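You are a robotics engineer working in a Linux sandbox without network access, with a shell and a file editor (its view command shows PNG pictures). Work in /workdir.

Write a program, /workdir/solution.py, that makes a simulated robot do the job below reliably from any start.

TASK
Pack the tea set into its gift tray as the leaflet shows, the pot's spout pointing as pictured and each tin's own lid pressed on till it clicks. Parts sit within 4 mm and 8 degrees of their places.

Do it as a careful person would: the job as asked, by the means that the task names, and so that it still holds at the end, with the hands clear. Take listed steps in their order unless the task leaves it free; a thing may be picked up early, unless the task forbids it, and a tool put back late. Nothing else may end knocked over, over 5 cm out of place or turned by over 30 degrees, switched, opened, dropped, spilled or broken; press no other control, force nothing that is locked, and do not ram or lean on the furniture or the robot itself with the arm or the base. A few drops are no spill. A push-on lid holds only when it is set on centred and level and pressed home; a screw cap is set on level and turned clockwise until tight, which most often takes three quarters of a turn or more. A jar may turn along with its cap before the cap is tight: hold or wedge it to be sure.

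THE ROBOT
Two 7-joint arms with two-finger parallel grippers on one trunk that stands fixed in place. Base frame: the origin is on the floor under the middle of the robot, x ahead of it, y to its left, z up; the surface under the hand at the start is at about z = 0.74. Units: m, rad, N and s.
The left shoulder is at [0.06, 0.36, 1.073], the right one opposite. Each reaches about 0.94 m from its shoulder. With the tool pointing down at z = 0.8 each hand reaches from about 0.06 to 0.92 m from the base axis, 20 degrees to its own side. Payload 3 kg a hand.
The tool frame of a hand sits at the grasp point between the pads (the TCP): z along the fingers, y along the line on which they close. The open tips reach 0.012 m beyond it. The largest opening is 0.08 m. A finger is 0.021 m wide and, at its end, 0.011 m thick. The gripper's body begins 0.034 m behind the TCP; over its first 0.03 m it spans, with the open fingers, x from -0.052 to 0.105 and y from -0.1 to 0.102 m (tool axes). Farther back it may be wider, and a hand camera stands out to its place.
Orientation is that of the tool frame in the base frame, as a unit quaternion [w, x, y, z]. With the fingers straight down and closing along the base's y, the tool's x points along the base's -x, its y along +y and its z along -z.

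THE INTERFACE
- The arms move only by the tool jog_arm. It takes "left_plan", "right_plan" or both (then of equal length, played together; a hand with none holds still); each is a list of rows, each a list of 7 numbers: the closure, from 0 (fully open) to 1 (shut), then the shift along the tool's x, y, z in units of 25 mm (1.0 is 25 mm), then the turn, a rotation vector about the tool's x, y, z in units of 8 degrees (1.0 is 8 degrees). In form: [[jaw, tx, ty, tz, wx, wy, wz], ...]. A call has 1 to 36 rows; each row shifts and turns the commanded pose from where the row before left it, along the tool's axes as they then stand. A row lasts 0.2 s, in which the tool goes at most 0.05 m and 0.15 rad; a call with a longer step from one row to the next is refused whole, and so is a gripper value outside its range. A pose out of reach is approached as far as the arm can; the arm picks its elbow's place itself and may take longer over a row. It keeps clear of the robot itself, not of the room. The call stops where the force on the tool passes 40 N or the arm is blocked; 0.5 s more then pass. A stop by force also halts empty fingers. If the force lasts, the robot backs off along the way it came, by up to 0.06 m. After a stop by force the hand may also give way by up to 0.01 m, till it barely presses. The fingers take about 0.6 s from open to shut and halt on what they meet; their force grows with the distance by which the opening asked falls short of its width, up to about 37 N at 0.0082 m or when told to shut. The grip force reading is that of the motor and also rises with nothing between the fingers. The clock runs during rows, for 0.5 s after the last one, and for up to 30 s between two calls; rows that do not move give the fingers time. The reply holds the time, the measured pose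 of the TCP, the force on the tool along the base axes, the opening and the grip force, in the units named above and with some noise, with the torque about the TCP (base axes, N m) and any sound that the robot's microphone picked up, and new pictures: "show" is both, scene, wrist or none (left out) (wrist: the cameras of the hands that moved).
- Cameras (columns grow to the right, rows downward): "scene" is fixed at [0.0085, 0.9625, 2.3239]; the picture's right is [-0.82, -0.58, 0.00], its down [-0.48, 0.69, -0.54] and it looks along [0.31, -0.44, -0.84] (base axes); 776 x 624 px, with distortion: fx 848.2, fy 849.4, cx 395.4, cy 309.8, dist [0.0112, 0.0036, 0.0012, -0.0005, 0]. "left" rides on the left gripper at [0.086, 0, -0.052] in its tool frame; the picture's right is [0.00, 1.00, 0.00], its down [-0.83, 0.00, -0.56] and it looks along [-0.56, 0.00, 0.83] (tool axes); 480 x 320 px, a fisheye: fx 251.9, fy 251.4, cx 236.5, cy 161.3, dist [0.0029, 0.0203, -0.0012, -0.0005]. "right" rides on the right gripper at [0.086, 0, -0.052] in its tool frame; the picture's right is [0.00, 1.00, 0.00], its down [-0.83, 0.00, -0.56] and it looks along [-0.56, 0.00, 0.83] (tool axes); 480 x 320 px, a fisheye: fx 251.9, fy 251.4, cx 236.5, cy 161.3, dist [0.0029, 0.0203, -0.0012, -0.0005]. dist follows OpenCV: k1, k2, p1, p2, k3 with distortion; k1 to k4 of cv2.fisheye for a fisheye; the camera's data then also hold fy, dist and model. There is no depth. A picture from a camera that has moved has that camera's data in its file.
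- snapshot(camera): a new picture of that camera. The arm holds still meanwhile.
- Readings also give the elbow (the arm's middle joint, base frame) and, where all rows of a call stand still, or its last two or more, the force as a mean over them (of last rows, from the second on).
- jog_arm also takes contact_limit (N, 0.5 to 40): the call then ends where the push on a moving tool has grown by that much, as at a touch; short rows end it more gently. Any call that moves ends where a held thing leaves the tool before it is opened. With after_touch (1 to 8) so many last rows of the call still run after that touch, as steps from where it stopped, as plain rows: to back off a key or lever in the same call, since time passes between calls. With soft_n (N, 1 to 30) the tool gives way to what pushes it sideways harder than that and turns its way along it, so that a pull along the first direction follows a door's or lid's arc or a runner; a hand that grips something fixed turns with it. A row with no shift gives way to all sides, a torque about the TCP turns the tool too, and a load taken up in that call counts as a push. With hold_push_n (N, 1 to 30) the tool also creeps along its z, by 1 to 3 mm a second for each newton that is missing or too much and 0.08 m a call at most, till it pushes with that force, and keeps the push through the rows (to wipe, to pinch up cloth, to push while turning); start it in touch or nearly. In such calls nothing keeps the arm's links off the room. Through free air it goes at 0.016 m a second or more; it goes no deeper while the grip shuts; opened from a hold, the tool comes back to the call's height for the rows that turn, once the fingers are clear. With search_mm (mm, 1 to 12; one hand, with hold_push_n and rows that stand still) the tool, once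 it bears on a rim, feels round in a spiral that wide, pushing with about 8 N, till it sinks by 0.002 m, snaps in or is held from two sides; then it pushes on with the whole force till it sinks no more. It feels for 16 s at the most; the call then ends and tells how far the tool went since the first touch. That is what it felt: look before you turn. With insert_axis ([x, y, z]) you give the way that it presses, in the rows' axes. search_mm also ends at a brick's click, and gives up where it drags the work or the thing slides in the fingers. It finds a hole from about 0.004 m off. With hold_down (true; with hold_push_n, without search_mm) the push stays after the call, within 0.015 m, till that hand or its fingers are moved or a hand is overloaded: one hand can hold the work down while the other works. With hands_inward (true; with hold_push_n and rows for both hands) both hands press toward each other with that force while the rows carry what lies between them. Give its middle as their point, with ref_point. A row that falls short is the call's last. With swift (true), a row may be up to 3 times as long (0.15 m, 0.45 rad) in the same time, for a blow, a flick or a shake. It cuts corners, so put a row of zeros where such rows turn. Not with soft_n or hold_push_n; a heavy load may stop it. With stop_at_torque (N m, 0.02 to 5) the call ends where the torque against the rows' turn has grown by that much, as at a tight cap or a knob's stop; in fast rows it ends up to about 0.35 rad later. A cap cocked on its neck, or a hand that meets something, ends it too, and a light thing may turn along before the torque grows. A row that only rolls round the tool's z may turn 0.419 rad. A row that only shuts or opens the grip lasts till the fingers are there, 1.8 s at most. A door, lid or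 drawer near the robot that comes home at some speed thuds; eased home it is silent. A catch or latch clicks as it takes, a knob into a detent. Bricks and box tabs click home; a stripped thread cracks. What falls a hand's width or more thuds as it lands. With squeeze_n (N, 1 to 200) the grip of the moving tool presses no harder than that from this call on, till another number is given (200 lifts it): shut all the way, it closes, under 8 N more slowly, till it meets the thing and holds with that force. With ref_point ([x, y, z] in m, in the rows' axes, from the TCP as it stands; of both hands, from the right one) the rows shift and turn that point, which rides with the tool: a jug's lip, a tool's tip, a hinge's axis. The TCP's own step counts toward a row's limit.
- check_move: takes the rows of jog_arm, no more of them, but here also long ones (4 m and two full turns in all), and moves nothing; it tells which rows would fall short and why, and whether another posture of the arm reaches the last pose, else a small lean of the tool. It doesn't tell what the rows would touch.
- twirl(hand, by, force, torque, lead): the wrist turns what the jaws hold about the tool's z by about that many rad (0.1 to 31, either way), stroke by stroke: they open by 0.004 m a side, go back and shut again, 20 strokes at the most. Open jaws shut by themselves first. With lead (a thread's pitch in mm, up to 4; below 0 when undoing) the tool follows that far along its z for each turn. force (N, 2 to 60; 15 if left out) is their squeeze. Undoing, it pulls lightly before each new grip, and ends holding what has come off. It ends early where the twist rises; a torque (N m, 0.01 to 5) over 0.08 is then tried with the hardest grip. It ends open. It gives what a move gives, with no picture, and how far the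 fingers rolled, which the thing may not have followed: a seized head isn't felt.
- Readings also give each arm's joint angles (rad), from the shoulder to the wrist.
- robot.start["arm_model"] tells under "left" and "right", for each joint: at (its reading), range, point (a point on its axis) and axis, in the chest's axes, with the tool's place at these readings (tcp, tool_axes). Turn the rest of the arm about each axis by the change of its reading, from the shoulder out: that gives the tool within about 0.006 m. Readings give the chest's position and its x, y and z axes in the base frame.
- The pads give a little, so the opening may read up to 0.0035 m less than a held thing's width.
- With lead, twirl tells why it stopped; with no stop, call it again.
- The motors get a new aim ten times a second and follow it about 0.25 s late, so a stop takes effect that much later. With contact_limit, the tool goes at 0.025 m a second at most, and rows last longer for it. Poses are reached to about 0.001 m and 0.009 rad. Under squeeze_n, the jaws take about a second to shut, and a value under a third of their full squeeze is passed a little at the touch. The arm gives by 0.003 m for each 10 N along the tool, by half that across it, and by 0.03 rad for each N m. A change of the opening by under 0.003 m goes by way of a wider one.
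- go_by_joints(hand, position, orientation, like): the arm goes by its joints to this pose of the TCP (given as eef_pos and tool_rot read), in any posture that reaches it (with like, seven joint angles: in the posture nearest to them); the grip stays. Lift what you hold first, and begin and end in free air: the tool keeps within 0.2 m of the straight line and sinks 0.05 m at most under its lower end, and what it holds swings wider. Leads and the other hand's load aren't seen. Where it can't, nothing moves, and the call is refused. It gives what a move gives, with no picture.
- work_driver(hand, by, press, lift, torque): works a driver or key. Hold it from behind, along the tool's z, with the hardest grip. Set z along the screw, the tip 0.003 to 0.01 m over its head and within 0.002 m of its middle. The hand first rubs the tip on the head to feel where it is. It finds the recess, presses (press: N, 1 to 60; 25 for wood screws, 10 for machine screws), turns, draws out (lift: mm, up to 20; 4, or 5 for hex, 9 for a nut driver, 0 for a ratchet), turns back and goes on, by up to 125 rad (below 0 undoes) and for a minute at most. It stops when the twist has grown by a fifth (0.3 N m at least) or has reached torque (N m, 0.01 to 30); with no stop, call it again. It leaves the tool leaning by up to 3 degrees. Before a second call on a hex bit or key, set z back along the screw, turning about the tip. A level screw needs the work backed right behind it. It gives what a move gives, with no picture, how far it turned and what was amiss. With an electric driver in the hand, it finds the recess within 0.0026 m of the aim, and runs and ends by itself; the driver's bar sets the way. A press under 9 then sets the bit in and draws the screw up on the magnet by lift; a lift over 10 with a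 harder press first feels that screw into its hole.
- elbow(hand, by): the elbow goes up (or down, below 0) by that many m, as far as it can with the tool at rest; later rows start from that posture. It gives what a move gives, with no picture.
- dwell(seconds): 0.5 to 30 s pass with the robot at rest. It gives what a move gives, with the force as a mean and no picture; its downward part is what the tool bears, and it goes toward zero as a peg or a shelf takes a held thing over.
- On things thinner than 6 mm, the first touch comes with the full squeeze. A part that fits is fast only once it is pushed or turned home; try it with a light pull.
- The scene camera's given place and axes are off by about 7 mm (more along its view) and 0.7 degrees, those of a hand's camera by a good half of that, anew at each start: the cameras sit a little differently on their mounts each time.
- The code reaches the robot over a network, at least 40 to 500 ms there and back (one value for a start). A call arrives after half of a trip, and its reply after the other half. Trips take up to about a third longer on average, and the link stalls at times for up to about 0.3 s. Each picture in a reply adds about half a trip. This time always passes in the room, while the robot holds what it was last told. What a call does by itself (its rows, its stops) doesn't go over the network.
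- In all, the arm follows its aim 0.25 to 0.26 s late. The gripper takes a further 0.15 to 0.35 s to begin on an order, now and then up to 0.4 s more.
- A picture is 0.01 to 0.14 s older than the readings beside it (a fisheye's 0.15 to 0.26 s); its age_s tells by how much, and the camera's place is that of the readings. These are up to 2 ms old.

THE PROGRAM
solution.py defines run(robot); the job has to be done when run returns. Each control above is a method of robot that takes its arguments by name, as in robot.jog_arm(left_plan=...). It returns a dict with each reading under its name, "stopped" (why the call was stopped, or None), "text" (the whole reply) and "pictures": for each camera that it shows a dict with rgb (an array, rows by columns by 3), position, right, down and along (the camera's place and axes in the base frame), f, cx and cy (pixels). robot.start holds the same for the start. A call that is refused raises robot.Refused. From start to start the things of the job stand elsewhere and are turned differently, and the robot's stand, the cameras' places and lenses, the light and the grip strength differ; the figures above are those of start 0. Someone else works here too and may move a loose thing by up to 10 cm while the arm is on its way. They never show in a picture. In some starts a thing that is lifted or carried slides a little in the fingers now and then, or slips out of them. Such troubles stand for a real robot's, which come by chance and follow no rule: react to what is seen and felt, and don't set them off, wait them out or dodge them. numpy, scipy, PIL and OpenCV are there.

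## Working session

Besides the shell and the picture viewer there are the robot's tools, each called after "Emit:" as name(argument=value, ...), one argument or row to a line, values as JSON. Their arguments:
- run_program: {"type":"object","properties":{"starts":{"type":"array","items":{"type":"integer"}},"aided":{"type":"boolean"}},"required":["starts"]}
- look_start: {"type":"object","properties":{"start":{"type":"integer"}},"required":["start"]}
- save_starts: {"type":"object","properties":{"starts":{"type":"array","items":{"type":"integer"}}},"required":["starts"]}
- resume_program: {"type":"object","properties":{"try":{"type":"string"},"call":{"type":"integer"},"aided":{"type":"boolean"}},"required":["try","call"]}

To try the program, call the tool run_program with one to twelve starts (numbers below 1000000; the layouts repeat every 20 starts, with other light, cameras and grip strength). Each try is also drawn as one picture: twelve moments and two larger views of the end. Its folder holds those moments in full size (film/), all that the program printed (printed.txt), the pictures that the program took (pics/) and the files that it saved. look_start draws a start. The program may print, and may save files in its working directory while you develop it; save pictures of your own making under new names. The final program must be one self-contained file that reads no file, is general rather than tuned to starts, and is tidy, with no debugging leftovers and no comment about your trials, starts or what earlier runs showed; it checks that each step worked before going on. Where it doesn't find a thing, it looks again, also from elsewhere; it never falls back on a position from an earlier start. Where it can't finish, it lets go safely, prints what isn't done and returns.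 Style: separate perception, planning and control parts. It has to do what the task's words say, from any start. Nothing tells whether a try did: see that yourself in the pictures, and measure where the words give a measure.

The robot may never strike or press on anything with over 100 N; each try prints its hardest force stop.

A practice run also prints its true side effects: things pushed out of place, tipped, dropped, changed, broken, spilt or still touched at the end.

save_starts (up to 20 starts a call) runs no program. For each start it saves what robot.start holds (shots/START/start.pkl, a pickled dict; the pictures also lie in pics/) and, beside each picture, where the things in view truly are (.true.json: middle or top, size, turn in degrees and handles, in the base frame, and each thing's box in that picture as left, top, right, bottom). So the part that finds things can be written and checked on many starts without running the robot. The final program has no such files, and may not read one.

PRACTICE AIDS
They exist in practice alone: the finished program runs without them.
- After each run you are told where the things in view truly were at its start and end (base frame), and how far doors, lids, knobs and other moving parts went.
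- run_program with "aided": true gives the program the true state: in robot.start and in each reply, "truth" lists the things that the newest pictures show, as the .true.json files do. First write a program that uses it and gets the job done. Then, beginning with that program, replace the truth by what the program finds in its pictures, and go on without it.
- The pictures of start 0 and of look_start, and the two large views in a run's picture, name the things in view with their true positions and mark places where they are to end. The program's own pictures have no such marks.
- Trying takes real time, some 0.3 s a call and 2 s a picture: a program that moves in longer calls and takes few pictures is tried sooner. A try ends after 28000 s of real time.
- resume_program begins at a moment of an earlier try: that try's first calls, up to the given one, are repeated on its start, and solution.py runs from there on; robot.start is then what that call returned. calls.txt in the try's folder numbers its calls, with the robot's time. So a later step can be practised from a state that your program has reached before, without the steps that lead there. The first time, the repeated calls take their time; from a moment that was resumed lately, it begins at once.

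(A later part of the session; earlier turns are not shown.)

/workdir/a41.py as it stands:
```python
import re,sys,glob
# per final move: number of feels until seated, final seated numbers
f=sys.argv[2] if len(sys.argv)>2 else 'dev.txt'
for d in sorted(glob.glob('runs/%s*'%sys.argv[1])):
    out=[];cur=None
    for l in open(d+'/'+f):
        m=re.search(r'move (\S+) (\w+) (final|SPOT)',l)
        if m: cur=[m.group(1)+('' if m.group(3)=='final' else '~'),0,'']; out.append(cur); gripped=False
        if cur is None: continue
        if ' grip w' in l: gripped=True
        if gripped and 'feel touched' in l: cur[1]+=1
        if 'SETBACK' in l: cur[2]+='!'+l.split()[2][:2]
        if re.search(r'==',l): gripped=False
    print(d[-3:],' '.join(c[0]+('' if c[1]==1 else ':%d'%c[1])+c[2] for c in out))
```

Emit:
run_program(
  starts=[220,221,223,224,225,226,227,228,230,231,234,236],
  aided=true,
)

```text
start 220: the program ran to its end; ended at 902 s after 554 calls; force stops 0; side effects: none; picture: runs/014_start220/film.png
truly, at the start (base frame, m): green tasting cup middle [0.704, 0.416, 0.769], turned -173.0 degrees; white tasting cup middle [0.407, 0.551, 0.769], turned -54.0 degrees; blue tasting cup middle [0.661, 0.514, 0.769], turned -26.0 degrees; blue tasting cup middle [0.502, 0.552, 0.769], turned 169.0 degrees; white tasting cup middle [0.446, 0.452, 0.769], turned 158.0 degrees; green tasting cup middle [0.529, 0.406, 0.769], turned 155.0 degrees; small clay pot middle [0.396, -0.211, 0.774], turned 50.0 degrees; small clay pot lid middle [0.709, 0.204, 0.764], turned -6.0 degrees; cream sharing jug middle [0.749, 0.534, 0.766], turned -127.0 degrees; small red tin middle [0.753, -0.212, 0.759], turned 91.0 degrees; small green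 tin middle [0.694, -0.114, 0.774], turned 150.0 degrees; small black tin middle [0.543, -0.283, 0.762], turned -68.0 degrees; bamboo leaf scoop middle [0.688, 0.111, 0.759], turned -91.0 degrees; clay tortoise middle [0.516, 0.484, 0.768], turned 176.0 degrees; red tin lid middle [0.675, -0.036, 0.759], turned -147.0 degrees; green tin lid middle [0.64, -0.194, 0.759], turned 29.0 degrees
truly, at the end (base frame, m): green tasting cup middle [0.425, 0.301, 0.776], turned -172.0 degrees; white tasting cup middle [0.425, 0.069, 0.776], turned -53.0 degrees; blue tasting cup middle [0.426, 0.184, 0.776], turned -26.0 degrees; blue tasting cup middle [0.425, 0.124, 0.776], turned 169.0 degrees; white tasting cup middle [0.425, 0.243, 0.776], turned 159.0 degrees; small clay pot middle [0.551, 0.272, 0.781], turned -91.0 degrees; small clay pot lid middle [0.551, 0.27, 0.808], turned -6.0 degrees; cream sharing jug middle [0.56, 0.176, 0.785], turned -91.0 degrees; small red tin middle [0.559, 0.112, 0.781], turned 89.0 degrees; small green tin middle [0.56, 0.061, 0.781], turned 89.0 degrees; small black tin middle [0.559, 0.01, 0.781], turned -91.0 degrees; bamboo leaf scoop middle [0.49, 0.057, 0.772], turned -90.0 degrees; clay tortoise middle [0.489, 0.166, 0.775], turned -86.0 degrees; red tin lid middle [0.559, 0.112, 0.802], turned -138.0 degrees; green tin lid middle [0.56, 0.061, 0.802], turned 28.0 degrees; blue napkin middle [0.482, -0.467, 0.754]
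The tea set is packed.
1342 end: cpu 84 s, 127 views

start 221: the program ran to its end; ended at 1122 s after 553 calls; force stops 0; side effects: none; picture: runs/014_start221/film.png
truly, at the start (base frame, m): green tasting cup middle [0.508, 0.236, 0.769], turned 104.0 degrees; white tasting cup middle [0.414, 0.351, 0.769], turned -170.0 degrees; blue tasting cup middle [0.663, 0.094, 0.769], turned -136.0 degrees; blue tasting cup middle [0.735, 0.411, 0.758], turned -86.0 degrees; white tasting cup middle [0.391, 0.254, 0.769], turned -80.0 degrees; green tasting cup middle [0.578, 0.257, 0.769], turned -88.0 degrees; small clay pot middle [0.421, -0.264, 0.774], turned 160.0 degrees; small clay pot lid middle [0.709, -0.136, 0.764], turned -78.0 degrees; cream sharing jug middle [0.653, 0.254, 0.778], turned 81.0 degrees; small red tin middle [0.568, -0.284, 0.774], turned -105.0 degrees; small green tin middle [0.691, -0.254, 0.774], turned -11.0 degrees; small black tin middle [0.687, -0.429, 0.767], turned -95.0 degrees; bamboo leaf scoop middle [0.696, -0.039, 0.759], turned -117.0 degrees; clay tortoise middle [0.7, 0.328, 0.768], turned -111.0 degrees; red tin lid middle [0.663, -0.359, 0.759], turned 146.0 degrees; green tin lid middle [0.543, -0.42, 0.753], turned 130.0 degrees
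truly, at the end (base frame, m): green tasting cup middle [0.426, -0.14, 0.776], turned 105.0 degrees; white tasting cup middle [0.425, -0.083, 0.776], turned -169.0 degrees; blue tasting cup middle [0.424, 0.035, 0.776], turned -136.0 degrees; blue tasting cup middle [0.425, -0.022, 0.776], turned -35.0 degrees; white tasting cup middle [0.425, 0.092, 0.776], turned -80.0 degrees; green tasting cup middle [0.425, 0.15, 0.776], turned -89.0 degrees; small clay pot middle [0.552, 0.12, 0.781], turned -90.0 degrees; small clay pot lid middle [0.552, 0.12, 0.808], turned -79.0 degrees; cream sharing jug middle [0.558, 0.027, 0.785], turned -88.0 degrees; small red tin middle [0.559, -0.037, 0.781], turned -91.0 degrees; small green tin middle [0.56, -0.088, 0.781], turned -91.0 degrees; small black tin middle [0.56, -0.142, 0.781], turned -92.0 degrees; bamboo leaf scoop middle [0.49, -0.093, 0.772], turned -90.0 degrees; clay tortoise middle [0.487, 0.018, 0.775], turned -89.0 degrees; red tin lid middle [0.559, -0.037, 0.802], turned 146.0 degrees; green tin lid middle [0.56, -0.088, 0.802], turned 155.0 degrees
Setback: the lid of the black tin may no longer be where it was
The tea set is packed.
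1490 end: cpu 76 s, 129 views

start 223: the program ran to its end; ended at 1050 s after 539 calls; force stops 0; side effects: none; picture: runs/014_start223/film.png
truly, at the start (base frame, m): green tasting cup middle [0.397, 0.287, 0.769], turned -99.0 degrees; white tasting cup middle [0.269, 0.444, 0.769], turned -132.0 degrees; blue tasting cup middle [0.53, 0.333, 0.769], turned 130.0 degrees; blue tasting cup middle [0.445, 0.373, 0.769], turned 179.0 degrees; white tasting cup middle [0.315, 0.333, 0.769], turned -90.0 degrees; green tasting cup middle [0.513, 0.41, 0.769], turned -90.0 degrees; small clay pot middle [0.341, -0.385, 0.766], turned 31.0 degrees; small clay pot lid middle [0.576, -0.125, 0.764], turned -74.0 degrees; cream sharing jug middle [0.608, 0.386, 0.778], turned -159.0 degrees; small red tin middle [0.559, -0.028, 0.774], turned 97.0 degrees; small green tin middle [0.492, -0.379, 0.762], turned -146.0 degrees; small black tin middle [0.348, -0.257, 0.774], turned -81.0 degrees; bamboo leaf scoop middle [0.579, 0.083, 0.759], turned 44.0 degrees; clay tortoise middle [0.594, 0.238, 0.768], turned 171.0 degrees; red tin lid middle [0.571, -0.283, 0.759], turned 8.0 degrees; green tin lid middle [0.585, -0.207, 0.759], turned -53.0 degrees
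truly, at the end (base frame, m): white tasting cup middle [0.326, -0.031, 0.776], turned 120.0 degrees; blue tasting cup middle [0.324, 0.083, 0.776], turned 131.0 degrees; blue tasting cup middle [0.326, 0.025, 0.776], turned 180.0 degrees; white tasting cup middle [0.325, 0.142, 0.776], turned -139.0 degrees; green tasting cup middle [0.325, 0.2, 0.776], turned -90.0 degrees; small clay pot middle [0.451, 0.172, 0.781], turned -90.0 degrees; small clay pot lid middle [0.451, 0.172, 0.808], turned -73.0 degrees; cream sharing jug middle [0.46, 0.078, 0.785], turned -91.0 degrees; small red tin middle [0.46, 0.012, 0.781], turned 88.0 degrees; small green tin middle [0.46, -0.037, 0.781], turned -95.0 degrees; small black tin middle [0.46, -0.09, 0.781], turned -90.0 degrees; bamboo leaf scoop middle [0.39, -0.043, 0.772], turned 90.0 degrees; clay tortoise middle [0.389, 0.067, 0.775], turned -87.0 degrees; red tin lid middle [0.46, 0.012, 0.802], turned 8.0 degrees; green tin lid middle [0.46, -0.037, 0.802], turned -52.0 degrees; black tin lid middle [0.46, -0.09, 0.802], turned -158.0 degrees
The tea set is packed.
1392 end: cpu 80 s, 124 views

start 224: the program ran to its end; ended at 1097 s after 678 calls; force stops 0; side effects: none; picture: runs/014_start224/film.png
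truly, at the start (base frame, m): green tasting cup middle [0.599, 0.493, 0.769], turned -35.0 degrees; white tasting cup middle [0.424, 0.593, 0.769], turned -176.0 degrees; blue tasting cup middle [0.729, 0.425, 0.769], turned -175.0 degrees; blue tasting cup middle [0.512, 0.56, 0.769], turned 57.0 degrees; white tasting cup middle [0.519, 0.441, 0.769], turned 66.0 degrees; green tasting cup middle [0.685, 0.584, 0.769], turned 155.0 degrees; small clay pot middle [0.522, -0.144, 0.774], turned 0.0 degrees; small clay pot lid middle [0.759, 0.075, 0.764], turned -42.0 degrees; cream sharing jug middle [0.761, 0.526, 0.778], turned -145.0 degrees; small red tin middle [0.526, -0.225, 0.762], turned 92.0 degrees; small green tin middle [0.748, 0.005, 0.774], turned 101.0 degrees; small black tin middle [0.609, -0.082, 0.774], turned -104.0 degrees; bamboo leaf scoop middle [0.717, 0.213, 0.759], turned -99.0 degrees; clay tortoise middle [0.746, 0.341, 0.768], turned -69.0 degrees; red tin lid middle [0.687, -0.24, 0.747], turned -143.0 degrees; green tin lid middle [0.618, -0.239, 0.747], turned -88.0 degrees
truly, at the end (base frame, m): white tasting cup middle [0.475, 0.118, 0.776], turned 179.0 degrees; blue tasting cup middle [0.475, 0.175, 0.776], turned -174.0 degrees; blue tasting cup middle [0.475, 0.233, 0.776], turned 58.0 degrees; white tasting cup middle [0.476, 0.292, 0.776], turned 66.0 degrees; green tasting cup middle [0.474, 0.349, 0.776], turned 153.0 degrees; small clay pot middle [0.603, 0.32, 0.781], turned -91.0 degrees; small clay pot lid middle [0.602, 0.319, 0.808], turned -41.0 degrees; cream sharing jug middle [0.61, 0.227, 0.785], turned -92.0 degrees; small red tin middle [0.609, 0.164, 0.781], turned 89.0 degrees; small green tin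 middle [0.609, 0.112, 0.781], turned 88.0 degrees; bamboo leaf scoop middle [0.541, 0.106, 0.772], turned -90.0 degrees; clay tortoise middle [0.539, 0.216, 0.775], turned -92.0 degrees; red tin lid middle [0.609, 0.164, 0.802], turned -143.0 degrees; green tin lid middle [0.609, 0.112, 0.802], turned -98.0 degrees
Setback: the part has left the fingers
The tea set is packed.
1577 end: cpu 90 s, 150 views

start 225: the program ran to its end; ended at 959 s after 597 calls; force stops 0; side effects: none; picture: runs/014_start225/film.png
truly, at the start (base frame, m): green tasting cup middle [0.447, 0.533, 0.769], turned -90.0 degrees; white tasting cup middle [0.338, 0.609, 0.769], turned 87.0 degrees; blue tasting cup middle [0.487, 0.621, 0.769], turned -23.0 degrees; blue tasting cup middle [0.706, 0.578, 0.757], turned 98.0 degrees; white tasting cup middle [0.365, 0.533, 0.769], turned -90.0 degrees; green tasting cup middle [0.595, 0.494, 0.769], turned -18.0 degrees; small clay pot middle [0.326, -0.102, 0.774], turned 102.0 degrees; small clay pot lid middle [0.486, -0.152, 0.764], turned 144.0 degrees; cream sharing jug middle [0.612, 0.64, 0.778], turned 22.0 degrees; small red tin middle [0.632, 0.0, 0.774], turned 46.0 degrees; small green tin middle [0.596, -0.087, 0.774], turned 97.0 degrees; small black tin middle [0.644, 0.161, 0.774], turned -70.0 degrees; bamboo leaf scoop middle [0.647, 0.275, 0.759], turned -112.0 degrees; clay tortoise middle [0.66, 0.502, 0.768], turned -176.0 degrees; red tin lid middle [0.647, -0.147, 0.759], turned 111.0 degrees; green tin lid middle [0.431, -0.078, 0.759], turned 81.0 degrees
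truly, at the end (base frame, m): green tasting cup middle [0.375, 0.4, 0.776], turned -90.0 degrees; white tasting cup middle [0.375, 0.341, 0.776], turned 86.0 degrees; blue tasting cup middle [0.376, 0.283, 0.776], turned -23.0 degrees; blue tasting cup middle [0.376, 0.226, 0.776], turned 98.0 degrees; white tasting cup middle [0.375, 0.168, 0.776], turned -89.0 degrees; green tasting cup middle [0.376, 0.111, 0.776], turned -17.0 degrees; small clay pot middle [0.501, 0.37, 0.781], turned -91.0 degrees; small clay pot lid middle [0.501, 0.369, 0.808], turned 144.0 degrees; cream sharing jug middle [0.51, 0.277, 0.785], turned -91.0 degrees; small red tin middle [0.51, 0.212, 0.781], turned 91.0 degrees; small green tin middle [0.509, 0.161, 0.781], turned 90.0 degrees; small black tin middle [0.508, 0.108, 0.781], turned -91.0 degrees; bamboo leaf scoop middle [0.441, 0.154, 0.775], turned -90.0 degrees; clay tortoise middle [0.438, 0.267, 0.775], turned -89.0 degrees; red tin lid middle [0.51, 0.212, 0.802], turned 112.0 degrees; green tin lid middle [0.509, 0.161, 0.802], turned 81.0 degrees
The tea set is packed.
1377 end: cpu 86 s, 139 views

start 226: the program ran to its end; ended at 998 s after 635 calls; force stops 0; side effects: none; picture: runs/014_start226/film.png
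truly, at the start (base frame, m): green tasting cup middle [0.422, 0.447, 0.769], turned -3.0 degrees; white tasting cup middle [0.518, 0.464, 0.769], turned 90.0 degrees; blue tasting cup middle [0.704, 0.576, 0.757], turned -117.0 degrees; blue tasting cup middle [0.324, 0.575, 0.769], turned -83.0 degrees; white tasting cup middle [0.326, 0.485, 0.769], turned 24.0 degrees; green tasting cup middle [0.609, 0.558, 0.769], turned -98.0 degrees; small clay pot middle [0.351, -0.082, 0.774], turned -152.0 degrees; small clay pot lid middle [0.637, 0.013, 0.764], turned -128.0 degrees; cream sharing jug middle [0.608, 0.329, 0.778], turned 124.0 degrees; small red tin middle [0.46, -0.086, 0.774], turned -135.0 degrees; small green tin middle [0.589, -0.056, 0.774], turned -82.0 degrees; small black tin middle [0.659, -0.116, 0.774], turned -9.0 degrees; bamboo leaf scoop middle [0.636, 0.156, 0.759], turned -95.0 degrees; clay tortoise middle [0.633, 0.442, 0.768], turned -32.0 degrees; red tin lid middle [0.46, -0.213, 0.755], turned -125.0 degrees; green tin lid middle [0.53, -0.14, 0.759], turned 90.0 degrees
truly, at the end (base frame, m): green tasting cup middle [0.374, 0.35, 0.776], turned -2.0 degrees; white tasting cup middle [0.375, 0.293, 0.776], turned 90.0 degrees; blue tasting cup middle [0.374, 0.176, 0.776], turned -120.0 degrees; blue tasting cup middle [0.375, 0.234, 0.776], turned -83.0 degrees; white tasting cup middle [0.376, 0.117, 0.776], turned -6.0 degrees; green tasting cup middle [0.374, 0.059, 0.776], turned -98.0 degrees; small clay pot middle [0.501, 0.321, 0.781], turned -89.0 degrees; small clay pot lid middle [0.502, 0.32, 0.808], turned -128.0 degrees; cream sharing jug middle [0.51, 0.227, 0.785], turned -89.0 degrees; small red tin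 middle [0.509, 0.164, 0.781], turned -90.0 degrees; small green tin middle [0.51, 0.111, 0.781], turned -93.0 degrees; small black tin middle [0.509, 0.058, 0.781], turned -91.0 degrees; bamboo leaf scoop middle [0.444, 0.106, 0.772], turned -90.0 degrees; clay tortoise middle [0.438, 0.217, 0.775], turned -92.0 degrees; red tin lid middle [0.509, 0.164, 0.802], turned -129.0 degrees; green tin lid middle [0.51, 0.111, 0.802], turned 89.0 degrees
Setback: no hand can take the scoop
Setback: no hand can take the scoop
Setback: no hand can take the scoop
The tea set is packed.
1413 end: cpu 86 s, 148 views

start 227: the program ran to its end; ended at 979 s after 583 calls; force stops 0; side effects: none; picture: runs/014_start227/film.png
truly, at the start (base frame, m): green tasting cup middle [0.447, 0.333, 0.769], turned -90.0 degrees; white tasting cup middle [0.336, 0.455, 0.769], turned 140.0 degrees; blue tasting cup middle [0.663, 0.45, 0.769], turned 169.0 degrees; blue tasting cup middle [0.607, 0.318, 0.769], turned -16.0 degrees; white tasting cup middle [0.323, 0.284, 0.769], turned 176.0 degrees; green tasting cup middle [0.483, 0.403, 0.769], turned -149.0 degrees; small clay pot middle [0.414, -0.319, 0.774], turned -53.0 degrees; small clay pot lid middle [0.644, -0.102, 0.764], turned -10.0 degrees; cream sharing jug middle [0.554, 0.406, 0.778], turned 88.0 degrees; small red tin middle [0.504, -0.244, 0.774], turned 79.0 degrees; small green tin middle [0.685, -0.299, 0.762], turned 82.0 degrees; small black tin middle [0.632, -0.386, 0.762], turned -45.0 degrees; bamboo leaf scoop middle [0.605, 0.095, 0.759], turned 101.0 degrees; clay tortoise middle [0.331, 0.369, 0.768], turned -30.0 degrees; red tin lid middle [0.609, -0.283, 0.759],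 turned -88.0 degrees; green tin lid middle [0.438, -0.197, 0.759], turned -90.0 degrees
truly, at the end (base frame, m): green tasting cup middle [0.375, 0.199, 0.776], turned -90.0 degrees; white tasting cup middle [0.376, -0.031, 0.776], turned 111.0 degrees; blue tasting cup middle [0.374, 0.025, 0.776], turned 169.0 degrees; blue tasting cup middle [0.376, 0.083, 0.776], turned -15.0 degrees; white tasting cup middle [0.374, 0.144, 0.776], turned 127.0 degrees; green tasting cup middle [0.375, -0.09, 0.776], turned -149.0 degrees; small clay pot middle [0.502, 0.172, 0.781], turned -89.0 degrees; small clay pot lid middle [0.501, 0.171, 0.808], turned -10.0 degrees; cream sharing jug middle [0.508, 0.078, 0.785], turned -87.0 degrees; small red tin middle [0.509, 0.014, 0.781], turned 87.0 degrees; small green tin middle [0.51, -0.038, 0.781], turned 91.0 degrees; small black tin middle [0.509, -0.09, 0.781], turned -91.0 degrees; bamboo leaf scoop middle [0.44, -0.043, 0.772], turned 90.0 degrees; clay tortoise middle [0.438, 0.067, 0.775], turned -87.0 degrees; red tin lid middle [0.509, 0.014, 0.802], turned -89.0 degrees; green tin lid middle [0.51, -0.038, 0.802], turned -90.0 degrees
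The tea set is packed.
1372 end: cpu 79 s, 135 views

start 228: the program ran to its end; ended at 889 s after 545 calls; force stops 0; side effects: none; picture: runs/014_start228/film.png
truly, at the start (base frame, m): green tasting cup middle [0.601, 0.229, 0.769], turned 179.0 degrees; white tasting cup middle [0.515, 0.365, 0.769], turned -90.0 degrees; blue tasting cup middle [0.666, 0.337, 0.769], turned 29.0 degrees; blue tasting cup middle [0.58, 0.402, 0.769], turned 12.0 degrees; white tasting cup middle [0.5, 0.293, 0.769], turned 102.0 degrees; green tasting cup middle [0.76, 0.346, 0.769], turned 84.0 degrees; small clay pot middle [0.477, -0.361, 0.774], turned 120.0 degrees; small clay pot lid middle [0.676, -0.25, 0.764], turned 119.0 degrees; cream sharing jug middle [0.787, 0.265, 0.778], turned -168.0 degrees; small red tin middle [0.812, -0.364, 0.774], turned 60.0 degrees; small green tin middle [0.797, -0.25, 0.774], turned 150.0 degrees; small black tin middle [0.685, -0.319, 0.774], turned 170.0 degrees; bamboo leaf scoop middle [0.776, -0.008, 0.759], turned 86.0 degrees; clay tortoise middle [0.594, 0.299, 0.768], turned 141.0 degrees; red tin lid middle [0.704, -0.388, 0.759], turned 150.0 degrees; green tin lid middle [0.587, -0.434, 0.747], turned 33.0 degrees
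truly, at the end (base frame, m): green tasting cup middle [0.524, -0.141, 0.776], turned 179.0 degrees; white tasting cup middle [0.524, -0.082, 0.776], turned -90.0 degrees; blue tasting cup middle [0.525, -0.024, 0.776], turned 29.0 degrees; blue tasting cup middle [0.525, 0.033, 0.776], turned 18.0 degrees; white tasting cup middle [0.525, 0.093, 0.776], turned 99.0 degrees; green tasting cup middle [0.525, 0.149, 0.776], turned 84.0 degrees; small clay pot middle [0.652, 0.122, 0.781], turned -88.0 degrees; small clay pot lid middle [0.652, 0.121, 0.808], turned 119.0 degrees; cream sharing jug middle [0.659, 0.028, 0.785], turned -92.0 degrees; small red tin middle [0.659, -0.036, 0.781], turned 91.0 degrees; small green tin middle [0.659, -0.087, 0.781], turned 90.0 degrees; small black tin middle [0.66, -0.141, 0.781], turned 89.0 degrees; bamboo leaf scoop middle [0.59, -0.094, 0.772], turned 90.0 degrees; clay tortoise middle [0.588, 0.017, 0.775], turned -90.0 degrees; red tin lid middle [0.659, -0.036, 0.802], turned 150.0 degrees; green tin lid middle [0.659, -0.087, 0.802], turned 33.0 degrees
The tea set is packed.
1292 end: cpu 71 s, 125 views

start 230: the program ran to its end; ended at 1207 s after 629 calls; force stops 0; side effects: none; picture: runs/014_start230/film.png
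truly, at the start (base frame, m): green tasting cup middle [0.566, 0.48, 0.769], turned 3.0 degrees; white tasting cup middle [0.489, 0.557, 0.769], turned 147.0 degrees; blue tasting cup middle [0.644, 0.47, 0.769], turned 2.0 degrees; blue tasting cup middle [0.717, 0.589, 0.769], turned 169.0 degrees; white tasting cup middle [0.48, 0.451, 0.769], turned -137.0 degrees; green tasting cup middle [0.628, 0.603, 0.769], turned -67.0 degrees; small clay pot middle [0.496, -0.055, 0.774], turned -2.0 degrees; small clay pot lid middle [0.62, -0.176, 0.764], turned -44.0 degrees; cream sharing jug middle [0.73, 0.5, 0.778], turned -104.0 degrees; small red tin middle [0.788, -0.204, 0.767], turned 58.0 degrees; small green tin middle [0.758, 0.015, 0.774], turned 88.0 degrees; small black tin middle [0.545, -0.246, 0.759], turned 0.0 degrees; bamboo leaf scoop middle [0.71, 0.205, 0.759], turned -90.0 degrees; clay tortoise middle [0.749, 0.342, 0.768], turned 100.0 degrees; red tin lid middle [0.685, -0.213, 0.755], turned 43.0 degrees; green tin lid middle [0.703, -0.067, 0.759], turned -74.0 degrees
truly, at the end (base frame, m): green tasting cup middle [0.474, 0.35, 0.776], turned 3.0 degrees; white tasting cup middle [0.476, 0.118, 0.776], turned 147.0 degrees; blue tasting cup middle [0.475, 0.233, 0.776], turned 2.0 degrees; blue tasting cup middle [0.476, 0.176, 0.776], turned 169.0 degrees; white tasting cup middle [0.477, 0.293, 0.776], turned -136.0 degrees; green tasting cup middle [0.475, 0.06, 0.776], turned -67.0 degrees; small clay pot middle [0.602, 0.32, 0.781], turned -91.0 degrees; small clay pot lid middle [0.603, 0.319, 0.808], turned -45.0 degrees; cream sharing jug middle [0.61, 0.226, 0.785], turned -93.0 degrees; small red tin middle [0.608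, 0.163, 0.781], turned 92.0 degrees; small green tin middle [0.61, 0.112, 0.781], turned 91.0 degrees; small black tin middle [0.61, 0.06, 0.781], turned -88.0 degrees; bamboo leaf scoop middle [0.54, 0.106, 0.772], turned -90.0 degrees; clay tortoise middle [0.538, 0.217, 0.775], turned -90.0 degrees; red tin lid middle [0.608, 0.163, 0.802], turned 47.0 degrees; green tin lid middle [0.61, 0.112, 0.802], turned -80.0 degrees
Setback: the lid of the green tin may no longer be where it was
Setback: things have been moved
The tea set is packed.
1573 end: cpu 89 s, 145 views

start 231: the program ran to its end; ended at 1098 s after 588 calls; force stops 0; side effects: none; picture: runs/014_start231/film.png
truly, at the start (base frame, m): green tasting cup middle [0.544, 0.446, 0.769], turned -101.0 degrees; white tasting cup middle [0.397, 0.407, 0.769], turned 7.0 degrees; blue tasting cup middle [0.385, 0.54, 0.769], turned 131.0 degrees; blue tasting cup middle [0.317, 0.448, 0.769], turned -148.0 degrees; white tasting cup middle [0.291, 0.552, 0.769], turned 129.0 degrees; green tasting cup middle [0.462, 0.543, 0.769], turned 3.0 degrees; small clay pot middle [0.315, -0.135, 0.774], turned -65.0 degrees; small clay pot lid middle [0.56, 0.076, 0.764], turned 176.0 degrees; cream sharing jug middle [0.55, 0.544, 0.778], turned 6.0 degrees; small red tin middle [0.553, -0.051, 0.774], turned -55.0 degrees; small green tin middle [0.583, -0.131, 0.774], turned -5.0 degrees; small black tin middle [0.452, -0.087, 0.774], turned 60.0 degrees; bamboo leaf scoop middle [0.59, 0.218, 0.759], turned -84.0 degrees; clay tortoise middle [0.635, 0.463, 0.762], turned 127.0 degrees; red tin lid middle [0.628, -0.195, 0.754], turned 110.0 degrees; green tin lid middle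 [0.359, -0.263, 0.755], turned 4.0 degrees
truly, at the end (base frame, m): green tasting cup middle [0.325, 0.299, 0.776], turned -100.0 degrees; white tasting cup middle [0.325, 0.242, 0.776], turned -12.0 degrees; blue tasting cup middle [0.325, 0.183, 0.776], turned 132.0 degrees; blue tasting cup middle [0.324, 0.126, 0.776], turned 133.0 degrees; white tasting cup middle [0.325, 0.069, 0.776], turned 150.0 degrees; green tasting cup middle [0.325, 0.009, 0.776], turned 4.0 degrees; small clay pot middle [0.451, 0.271, 0.781], turned -90.0 degrees; small clay pot lid middle [0.452, 0.272, 0.808], turned 176.0 degrees; cream sharing jug middle [0.458, 0.176, 0.785], turned -89.0 degrees; small red tin middle [0.458, 0.112, 0.781], turned -92.0 degrees; small green tin middle [0.459, 0.062, 0.781], turned -96.0 degrees; small black tin middle [0.458, 0.01, 0.781], turned 90.0 degrees; bamboo leaf scoop middle [0.389, 0.056, 0.772], turned -90.0 degrees; clay tortoise middle [0.388, 0.166, 0.775], turned -92.0 degrees; red tin lid middle [0.458, 0.112, 0.802], turned -10.0 degrees; green tin lid middle [0.459, 0.062, 0.802], turned 31.0 degrees
The tea set is packed.
1459 end: cpu 89 s, 132 views

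start 234: the program ran to its end; ended at 1409 s after 820 calls; force stops 0; side effects: none; picture: runs/014_start234/film.png
truly, at the start (base frame, m): green tasting cup middle [0.408, 0.406, 0.769], turned -175.0 degrees; white tasting cup middle [0.763, 0.386, 0.758], turned 151.0 degrees; blue tasting cup middle [0.593, 0.367, 0.769], turned 171.0 degrees; blue tasting cup middle [0.501, 0.347, 0.769], turned 82.0 degrees; white tasting cup middle [0.409, 0.298, 0.769], turned 35.0 degrees; green tasting cup middle [0.674, 0.348, 0.769], turned 22.0 degrees; small clay pot middle [0.415, -0.235, 0.774], turned -65.0 degrees; small clay pot lid middle [0.468, -0.369, 0.757], turned 146.0 degrees; cream sharing jug middle [0.738, 0.436, 0.766], turned -89.0 degrees; small red tin middle [0.573, -0.262, 0.774], turned -94.0 degrees; small green tin middle [0.685, -0.264, 0.774], turned -111.0 degrees; small black tin middle [0.396, -0.334, 0.774], turned 132.0 degrees; bamboo leaf scoop middle [0.66, 0.055, 0.759], turned -90.0 degrees; clay tortoise middle [0.699, 0.194, 0.768], turned -74.0 degrees; red tin lid middle [0.574, -0.197, 0.759], turned -105.0 degrees; green tin lid middle [0.599, -0.365, 0.755], turned 141.0 degrees
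truly, at the end (base frame, m): green tasting cup middle [0.425, -0.089, 0.776], turned -175.0 degrees; white tasting cup middle [0.426, -0.031, 0.776], turned 156.0 degrees; blue tasting cup middle [0.424, 0.026, 0.776], turned 172.0 degrees; blue tasting cup middle [0.425, 0.084, 0.776], turned 82.0 degrees; white tasting cup middle [0.425, 0.143, 0.776], turned 35.0 degrees; green tasting cup middle [0.425, 0.2, 0.776], turned 24.0 degrees; small clay pot middle [0.552, 0.17, 0.781], turned -90.0 degrees; small clay pot lid middle [0.551, 0.169, 0.808], turned 99.0 degrees; cream sharing jug middle [0.557, 0.08, 0.785], turned -88.0 degrees; small red tin middle [0.56, 0.014, 0.781], turned -91.0 degrees; small green tin middle [0.56, -0.038, 0.781], turned -91.0 degrees; small black tin middle [0.558, -0.09, 0.781], turned 90.0 degrees; bamboo leaf scoop middle [0.489, -0.043, 0.772], turned -90.0 degrees; clay tortoise middle [0.488, 0.068, 0.775], turned -89.0 degrees; red tin lid middle [0.56, 0.014, 0.802], turned -104.0 degrees; green tin lid middle [0.56, -0.038, 0.802], turned -180.0 degrees
Setback: the part has left the fingers
Setback: the green tin does not go down into its place
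Setback: the part has left the fingers
Setback: the part has left the fingers
Setback: the part has left the fingers
The tea set is packed.
1912 end: cpu 108 s, 176 views

start 236: the program ran to its end; ended at 1281 s after 677 calls; force stops 0; side effects: none; picture: runs/014_start236/film.png
truly, at the start (base frame, m): green tasting cup middle [0.576, 0.271, 0.769], turned 12.0 degrees; white tasting cup middle [0.389, 0.456, 0.769], turned 149.0 degrees; blue tasting cup middle [0.283, 0.347, 0.769], turned 123.0 degrees; blue tasting cup middle [0.645, 0.409, 0.757], turned 61.0 degrees; white tasting cup middle [0.412, 0.346, 0.769], turned -34.0 degrees; green tasting cup middle [0.464, 0.443, 0.769], turned -1.0 degrees; small clay pot middle [0.516, -0.374, 0.767], turned 11.0 degrees; small clay pot lid middle [0.587, -0.082, 0.764], turned -71.0 degrees; cream sharing jug middle [0.612, 0.189, 0.778], turned 179.0 degrees; small red tin middle [0.369, -0.266, 0.774], turned 143.0 degrees; small green tin middle [0.669, -0.336, 0.759], turned -99.0 degrees; small black tin middle [0.345, -0.187, 0.774], turned 66.0 degrees; bamboo leaf scoop middle [0.564, 0.025, 0.759], turned 95.0 degrees; clay tortoise middle [0.545, 0.139, 0.768], turned 153.0 degrees; red tin lid middle [0.591, -0.144, 0.759], turned -74.0 degrees; green tin lid middle [0.268, -0.189, 0.759], turned 173.0 degrees
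truly, at the end (base frame, m): green tasting cup middle [0.324, 0.201, 0.776], turned 12.0 degrees; white tasting cup middle [0.326, 0.143, 0.776], turned 149.0 degrees; blue tasting cup middle [0.324, 0.084, 0.776], turned 44.0 degrees; blue tasting cup middle [0.325, 0.026, 0.776], turned 81.0 degrees; white tasting cup middle [0.325, -0.033, 0.776], turned -34.0 degrees; small clay pot middle [0.452, 0.171, 0.781], turned -88.0 degrees; small clay pot lid middle [0.452, 0.17, 0.808], turned -70.0 degrees; cream sharing jug middle [0.46, 0.079, 0.785], turned -90.0 degrees; small red tin middle [0.459, 0.012, 0.781], turned 89.0 degrees; small green tin middle [0.46, -0.038, 0.781], turned 88.0 degrees; small black tin middle [0.459, -0.091, 0.781], turned 92.0 degrees; bamboo leaf scoop middle [0.39, -0.044, 0.772], turned 90.0 degrees; clay tortoise middle [0.388, 0.066, 0.775], turned -93.0 degrees; red tin lid middle [0.459, 0.012, 0.802], turned -73.0 degrees; green tin lid middle [0.46, -0.038, 0.802], turned -167.0 degrees; black tin lid middle [0.459, -0.091, 0.802], turned -95.0 degrees
The tea set is packed.
1779 end: cpu 95 s, 148 views
```

```bash
cd /workdir; rm -rf src_bak5; cp -r src src_bak5; python a41.py 014 2>/dev/null; for s in 225 226; do echo "## $s"; awk '/== /{p=($0~/scoop/)} p||/scoop/' runs/014_start$s/dev.txt | cut -c1-170 | grep -v survey; done
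```

```text
220 pot L-pot jug redT~ redT greenT blackT L-redT L-greenT L-blackT:3 scoop tortoise cup1(gre cup2(whi cup3(blu cup4(blu cup5(whi cup6(gre
221 pot L-pot jug redT greenT blackT L-redT L-greenT:2 L-blackT:0!Se L-blackT scoop tortoise cup1(gre cup2(whi cup3(blu cup4(blu cup5(whi cup6(gre
223 pot L-pot jug redT greenT blackT L-redT L-greenT L-blackT scoop tortoise cup1(gre cup2(whi cup3(blu cup4(blu cup5(whi cup6(gre
224 pot L-pot scoop~ jug redT greenT blackT L-redT L-greenT L-blackT~ L-blackT~ L-blackT:13 scoop tortoise cup1(gre cup2(whi cup3(blu cup4(blu cup5(whi:0!Sl cup5(whi cup6(gre
225 pot L-pot jug redT greenT blackT L-redT L-greenT:2 L-blackT scoop tortoise cup1(gre cup2(whi cup3(blu cup4(blu cup5(whi cup6(gre
226 pot L-pot jug redT:2 greenT:3 blackT L-redT L-greenT L-blackT!Se!Se!Se scoop~ tortoise cup1(gre cup2(whi cup3(blu cup4(blu cup5(whi cup6(gre scoop
227 pot L-pot scoop~ jug redT:2 greenT blackT:2 L-redT:2 L-greenT L-blackT scoop tortoise cup1(gre cup2(whi:2 cup3(blu cup4(blu cup5(whi cup6(gre
228 pot L-pot jug scoop~ redT greenT blackT L-redT L-greenT L-blackT scoop tortoise cup1(gre cup2(whi cup3(blu cup4(blu cup5(whi cup6(gre
230 pot L-pot scoop~ jug redT greenT:2 blackT~ blackT L-redT L-greenT:0!Se!Se L-greenT:2 L-blackT:2 scoop tortoise cup1(gre cup2(whi cup3(blu cup4(blu cup5(whi cup6(gre
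231 pot L-pot jug redT greenT blackT L-redT L-greenT L-blackT scoop tortoise~ tortoise cup1(gre cup2(whi cup3(blu cup4(blu cup5(whi cup6(gre
234 pot L-pot scoop~ jug redT:0!Sl redT:4 greenT:14!Se!Sl greenT blackT L-redT L-greenT:0!Sl L-greenT L-blackT:2 scoop:0!Sl scoop tortoise cup1(gre cup2(whi cup3(blu cup4(blu cup5(whi cup6(gre
236 pot pot L-pot jug scoop~ redT:2 greenT~ greenT blackT:4 L-redT:4 L-greenT:2 L-blackT scoop tortoise cup1(gre cup2(whi cup3(blu cup4(blu cup5(whi cup6(gre
## 225
 799 == advance scoop
 811    review scoop v83 0.87 moved (-0.2,-1.6,0.4) tilt 0 err(0.8,-0.2,-0.2) tilt 0/0 yaw 1
 811    move scoop left final from [0.65 0.27] pitch -0>0 head -111>-89 w 25.8 gaps (7.0,4.0)
 819    refit scoop v85 0.81 moved (-0.4,-0.4,0.7) tilt 0 err(0.4,-0.6,0.5) tilt 0/0 yaw 1
 822    feel touched False miss (0.1,-0.6,0.6) F [0.7, -0.2, 0.3]
 824    grip w 25.9 f 13.3
 833    held scoop v86 0.71 moved (-0.3,0.3,-0.2) tilt 0 err(0.7,-0.2,-0.3) tilt 0/0 yaw 0
 833    track v86 True (0.0,1.5,-0.5) yaw -89.4
 839    feel touched True miss (0.9,-0.5,10.9) F [-0.3, -0.3, 0.4]
 844    track v87 True (-0.7,-0.1,0.1) yaw -89.4
 844    refit scoop v87 0.75 moved (-0.3,-0.7,0.3) tilt 2 err(0.3,-0.0,0.1) tilt 2/3 yaw 1
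 844    seated scoop False (1.5,1.3,3.1) tilt 2.2 yaw 0.4
 844 == advance scoop
 856    elbow right 0.13>0.07 [-1.5 -0.8  2.3  1.8  0.7  0.9  0.4] [-1.7 -0.6  2.6  1.9  0.4  0.8  0.5]
 862    track v88 True (-0.6,1.0,0.0) yaw -89.1
 864    review scoop v88 0.77 moved (-0.1,0.2,0.1) tilt 4 err(0.4,0.9,-0.0) tilt 4/3 yaw 1
 864    seated scoop True (1.7,1.6,2.9) tilt 3.5 yaw 0.4
1286    seated scoop False (2.2,1.5,3.4) tilt 3.3 yaw 0.4
1286    review scoop v125 0.76 moved (0.0,-0.5,0.5) tilt 3 err(0.0,0.3,0.9) tilt 3/3 yaw 1
1316    pot 0.61 L-pot 0.78 jug 0.71 redT 0.61 greenT 0.72 blackT 0.67 scoop 0.76! tortoise 0.65 cup1(gre 0.75 cup2(whi 0.80 cup3(blu 0.79 cup4(blu 0.80 cup5(whi 0.70 cup
1316 == advance scoop
1328    elbow right 0.13>0.07 [ 0.2  0.8  0.8  1.8 -0.7  0.9  1.2] [ 0.5  0.6  0.5  1.8 -0.4  0.8  1. ]
1333    track v131 True (-3.5,-2.2,0.2) yaw -89.1
1336    review scoop v131 0.78 moved (0.4,0.3,-0.7) tilt 3 err(0.4,0.6,0.2) tilt 3/3 yaw 1
1337    seated scoop True (1.9,1.6,2.4) tilt 3.4 yaw 0.4
1350    seated scoop True (1.8,1.4,2.9) tilt 3.4 yaw 0.4
1350    review scoop v133 0.78 moved (-0.1,0.1,0.6) tilt 3 err(0.2,-0.0,1.0) tilt 3/3 yaw 1
1375    pot 0.59 L-pot 0.77 jug 0.70 redT 0.61 greenT 0.72 blackT 0.68 scoop 0.78 tortoise 0.61 cup1(gre 0.73 cup2(whi 0.77 cup3(blu 0.79 cup4(blu 0.80 cup5(whi 0.69 cup6
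## 226
 793 == advance scoop
 809    review scoop v86 0.86 moved (0.7,-0.6,2.0) tilt 0 err(1.2,0.4,-1.2) tilt 0/0 yaw 0
 810    SETBACK Setback no hand can take the scoop
 813 == advance scoop
 831    review scoop v88 0.82 moved (-0.7,-0.1,-1.5) tilt 1 err(0.5,0.3,-2.7) tilt 1/0 yaw -0
 832    SETBACK Setback no hand can take the scoop
 835 == advance scoop
 844    review scoop v90 0.81 moved (-0.2,0.2,0.1) tilt 0 err(0.3,0.5,-2.6) tilt 0/0 yaw -0
 845    SETBACK Setback no hand can take the scoop
 848 == advance scoop
 857    review scoop v92 0.82 moved (0.1,0.1,-0.3) tilt 0 err(0.4,0.6,-2.9) tilt 0/0 yaw -0
 858    move scoop left SPOT [ 0.58 -0.06] from [0.64 0.16] pitch -10>-10 head -95>-90 w 25.8 gaps (7.0,7.0)
 873    refit scoop v94 0.74 moved (-0.1,-0.4,2.3) tilt 0 err(0.3,0.2,-0.6) tilt 0/0 yaw -0
 876    feel touched False miss (-1.3,0.4,1.0) F [0.3, 0.1, -0.1]
 878    grip w 25.8 f 13.0
 886    held scoop v95 0.65 moved (0.4,0.2,-0.1) tilt 0 err(0.8,0.6,-0.5) tilt 0/2 yaw 0
 889    feel touched True miss (0.2,-0.8,19.9) F [0.5, 0.5, 0.4]
1314    pot 0.63 L-pot 0.70 jug 0.71 redT 0.62 greenT 0.73 blackT 0.65 scoop 0.82! tortoise 0.62 cup1(gre 0.77 cup2(whi 0.79 cup3(blu 0.84 cup4(blu 0.82 cup5(whi 0.67 cup
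1314 == advance scoop
1331    review scoop v137 0.83 moved (0.1,-0.1,-2.4) tilt 1 err(0.5,-0.5,-3.2) tilt 1/0 yaw -0
1332    move scoop right final from [ 0.58 -0.06] pitch 1>0 head 90>90 w 25.8 gaps (7.0,4.0)
1337    refit scoop v139 0.80 moved (-0.2,0.3,0.2) tilt 1 err(0.3,-0.2,-2.9) tilt 1/0 yaw -0
1339    feel touched False miss (-0.8,0.4,-0.7) F [-1.1, 0.4, -0.4]
1342    grip w 25.3 f 13.4
1344    elbow right 0.10>0.05 [ 0.   0.8  0.5  1.9 -0.7  0.6 -0.6] [ 0.2  0.7  0.3  2.  -0.4  0.5 -0.8]
1354    held scoop v140 0.69 moved (0.4,-0.4,0.1) tilt 0 err(-0.8,0.2,-3.3) tilt 0/1 yaw 0
1354    track v140 True (1.7,-2.8,-0.0) yaw -89.7
1364    feel touched True miss (0.9,-1.0,7.1) F [-0.1, 0.6, 0.7]
1373    track v141 True (-0.5,0.0,0.0) yaw -89.8
1374    refit scoop v141 0.78 moved (-0.6,0.0,-0.1) tilt 1 err(-0.6,-0.4,-0.8) tilt 1/0 yaw 0
1374    seated scoop True (1.0,0.9,-1.0) tilt 1.2 yaw -0.2
1384    seated scoop True (0.4,2.8,-1.4) tilt 0.5 yaw -0.5
1384    review scoop v142 0.79 moved (2.0,0.6,-0.4) tilt 1 err(-0.5,-0.7,-1.4) tilt 1/0 yaw -0
1410    pot 0.63 L-pot 0.71 jug 0.72 redT 0.60 greenT 0.79 blackT 0.69 scoop 0.79 tortoise 0.62 cup1(gre 0.78 cup2(whi 0.79 cup3(blu 0.84 cup4(blu 0.82 cup5(whi 0.71 cup6
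```

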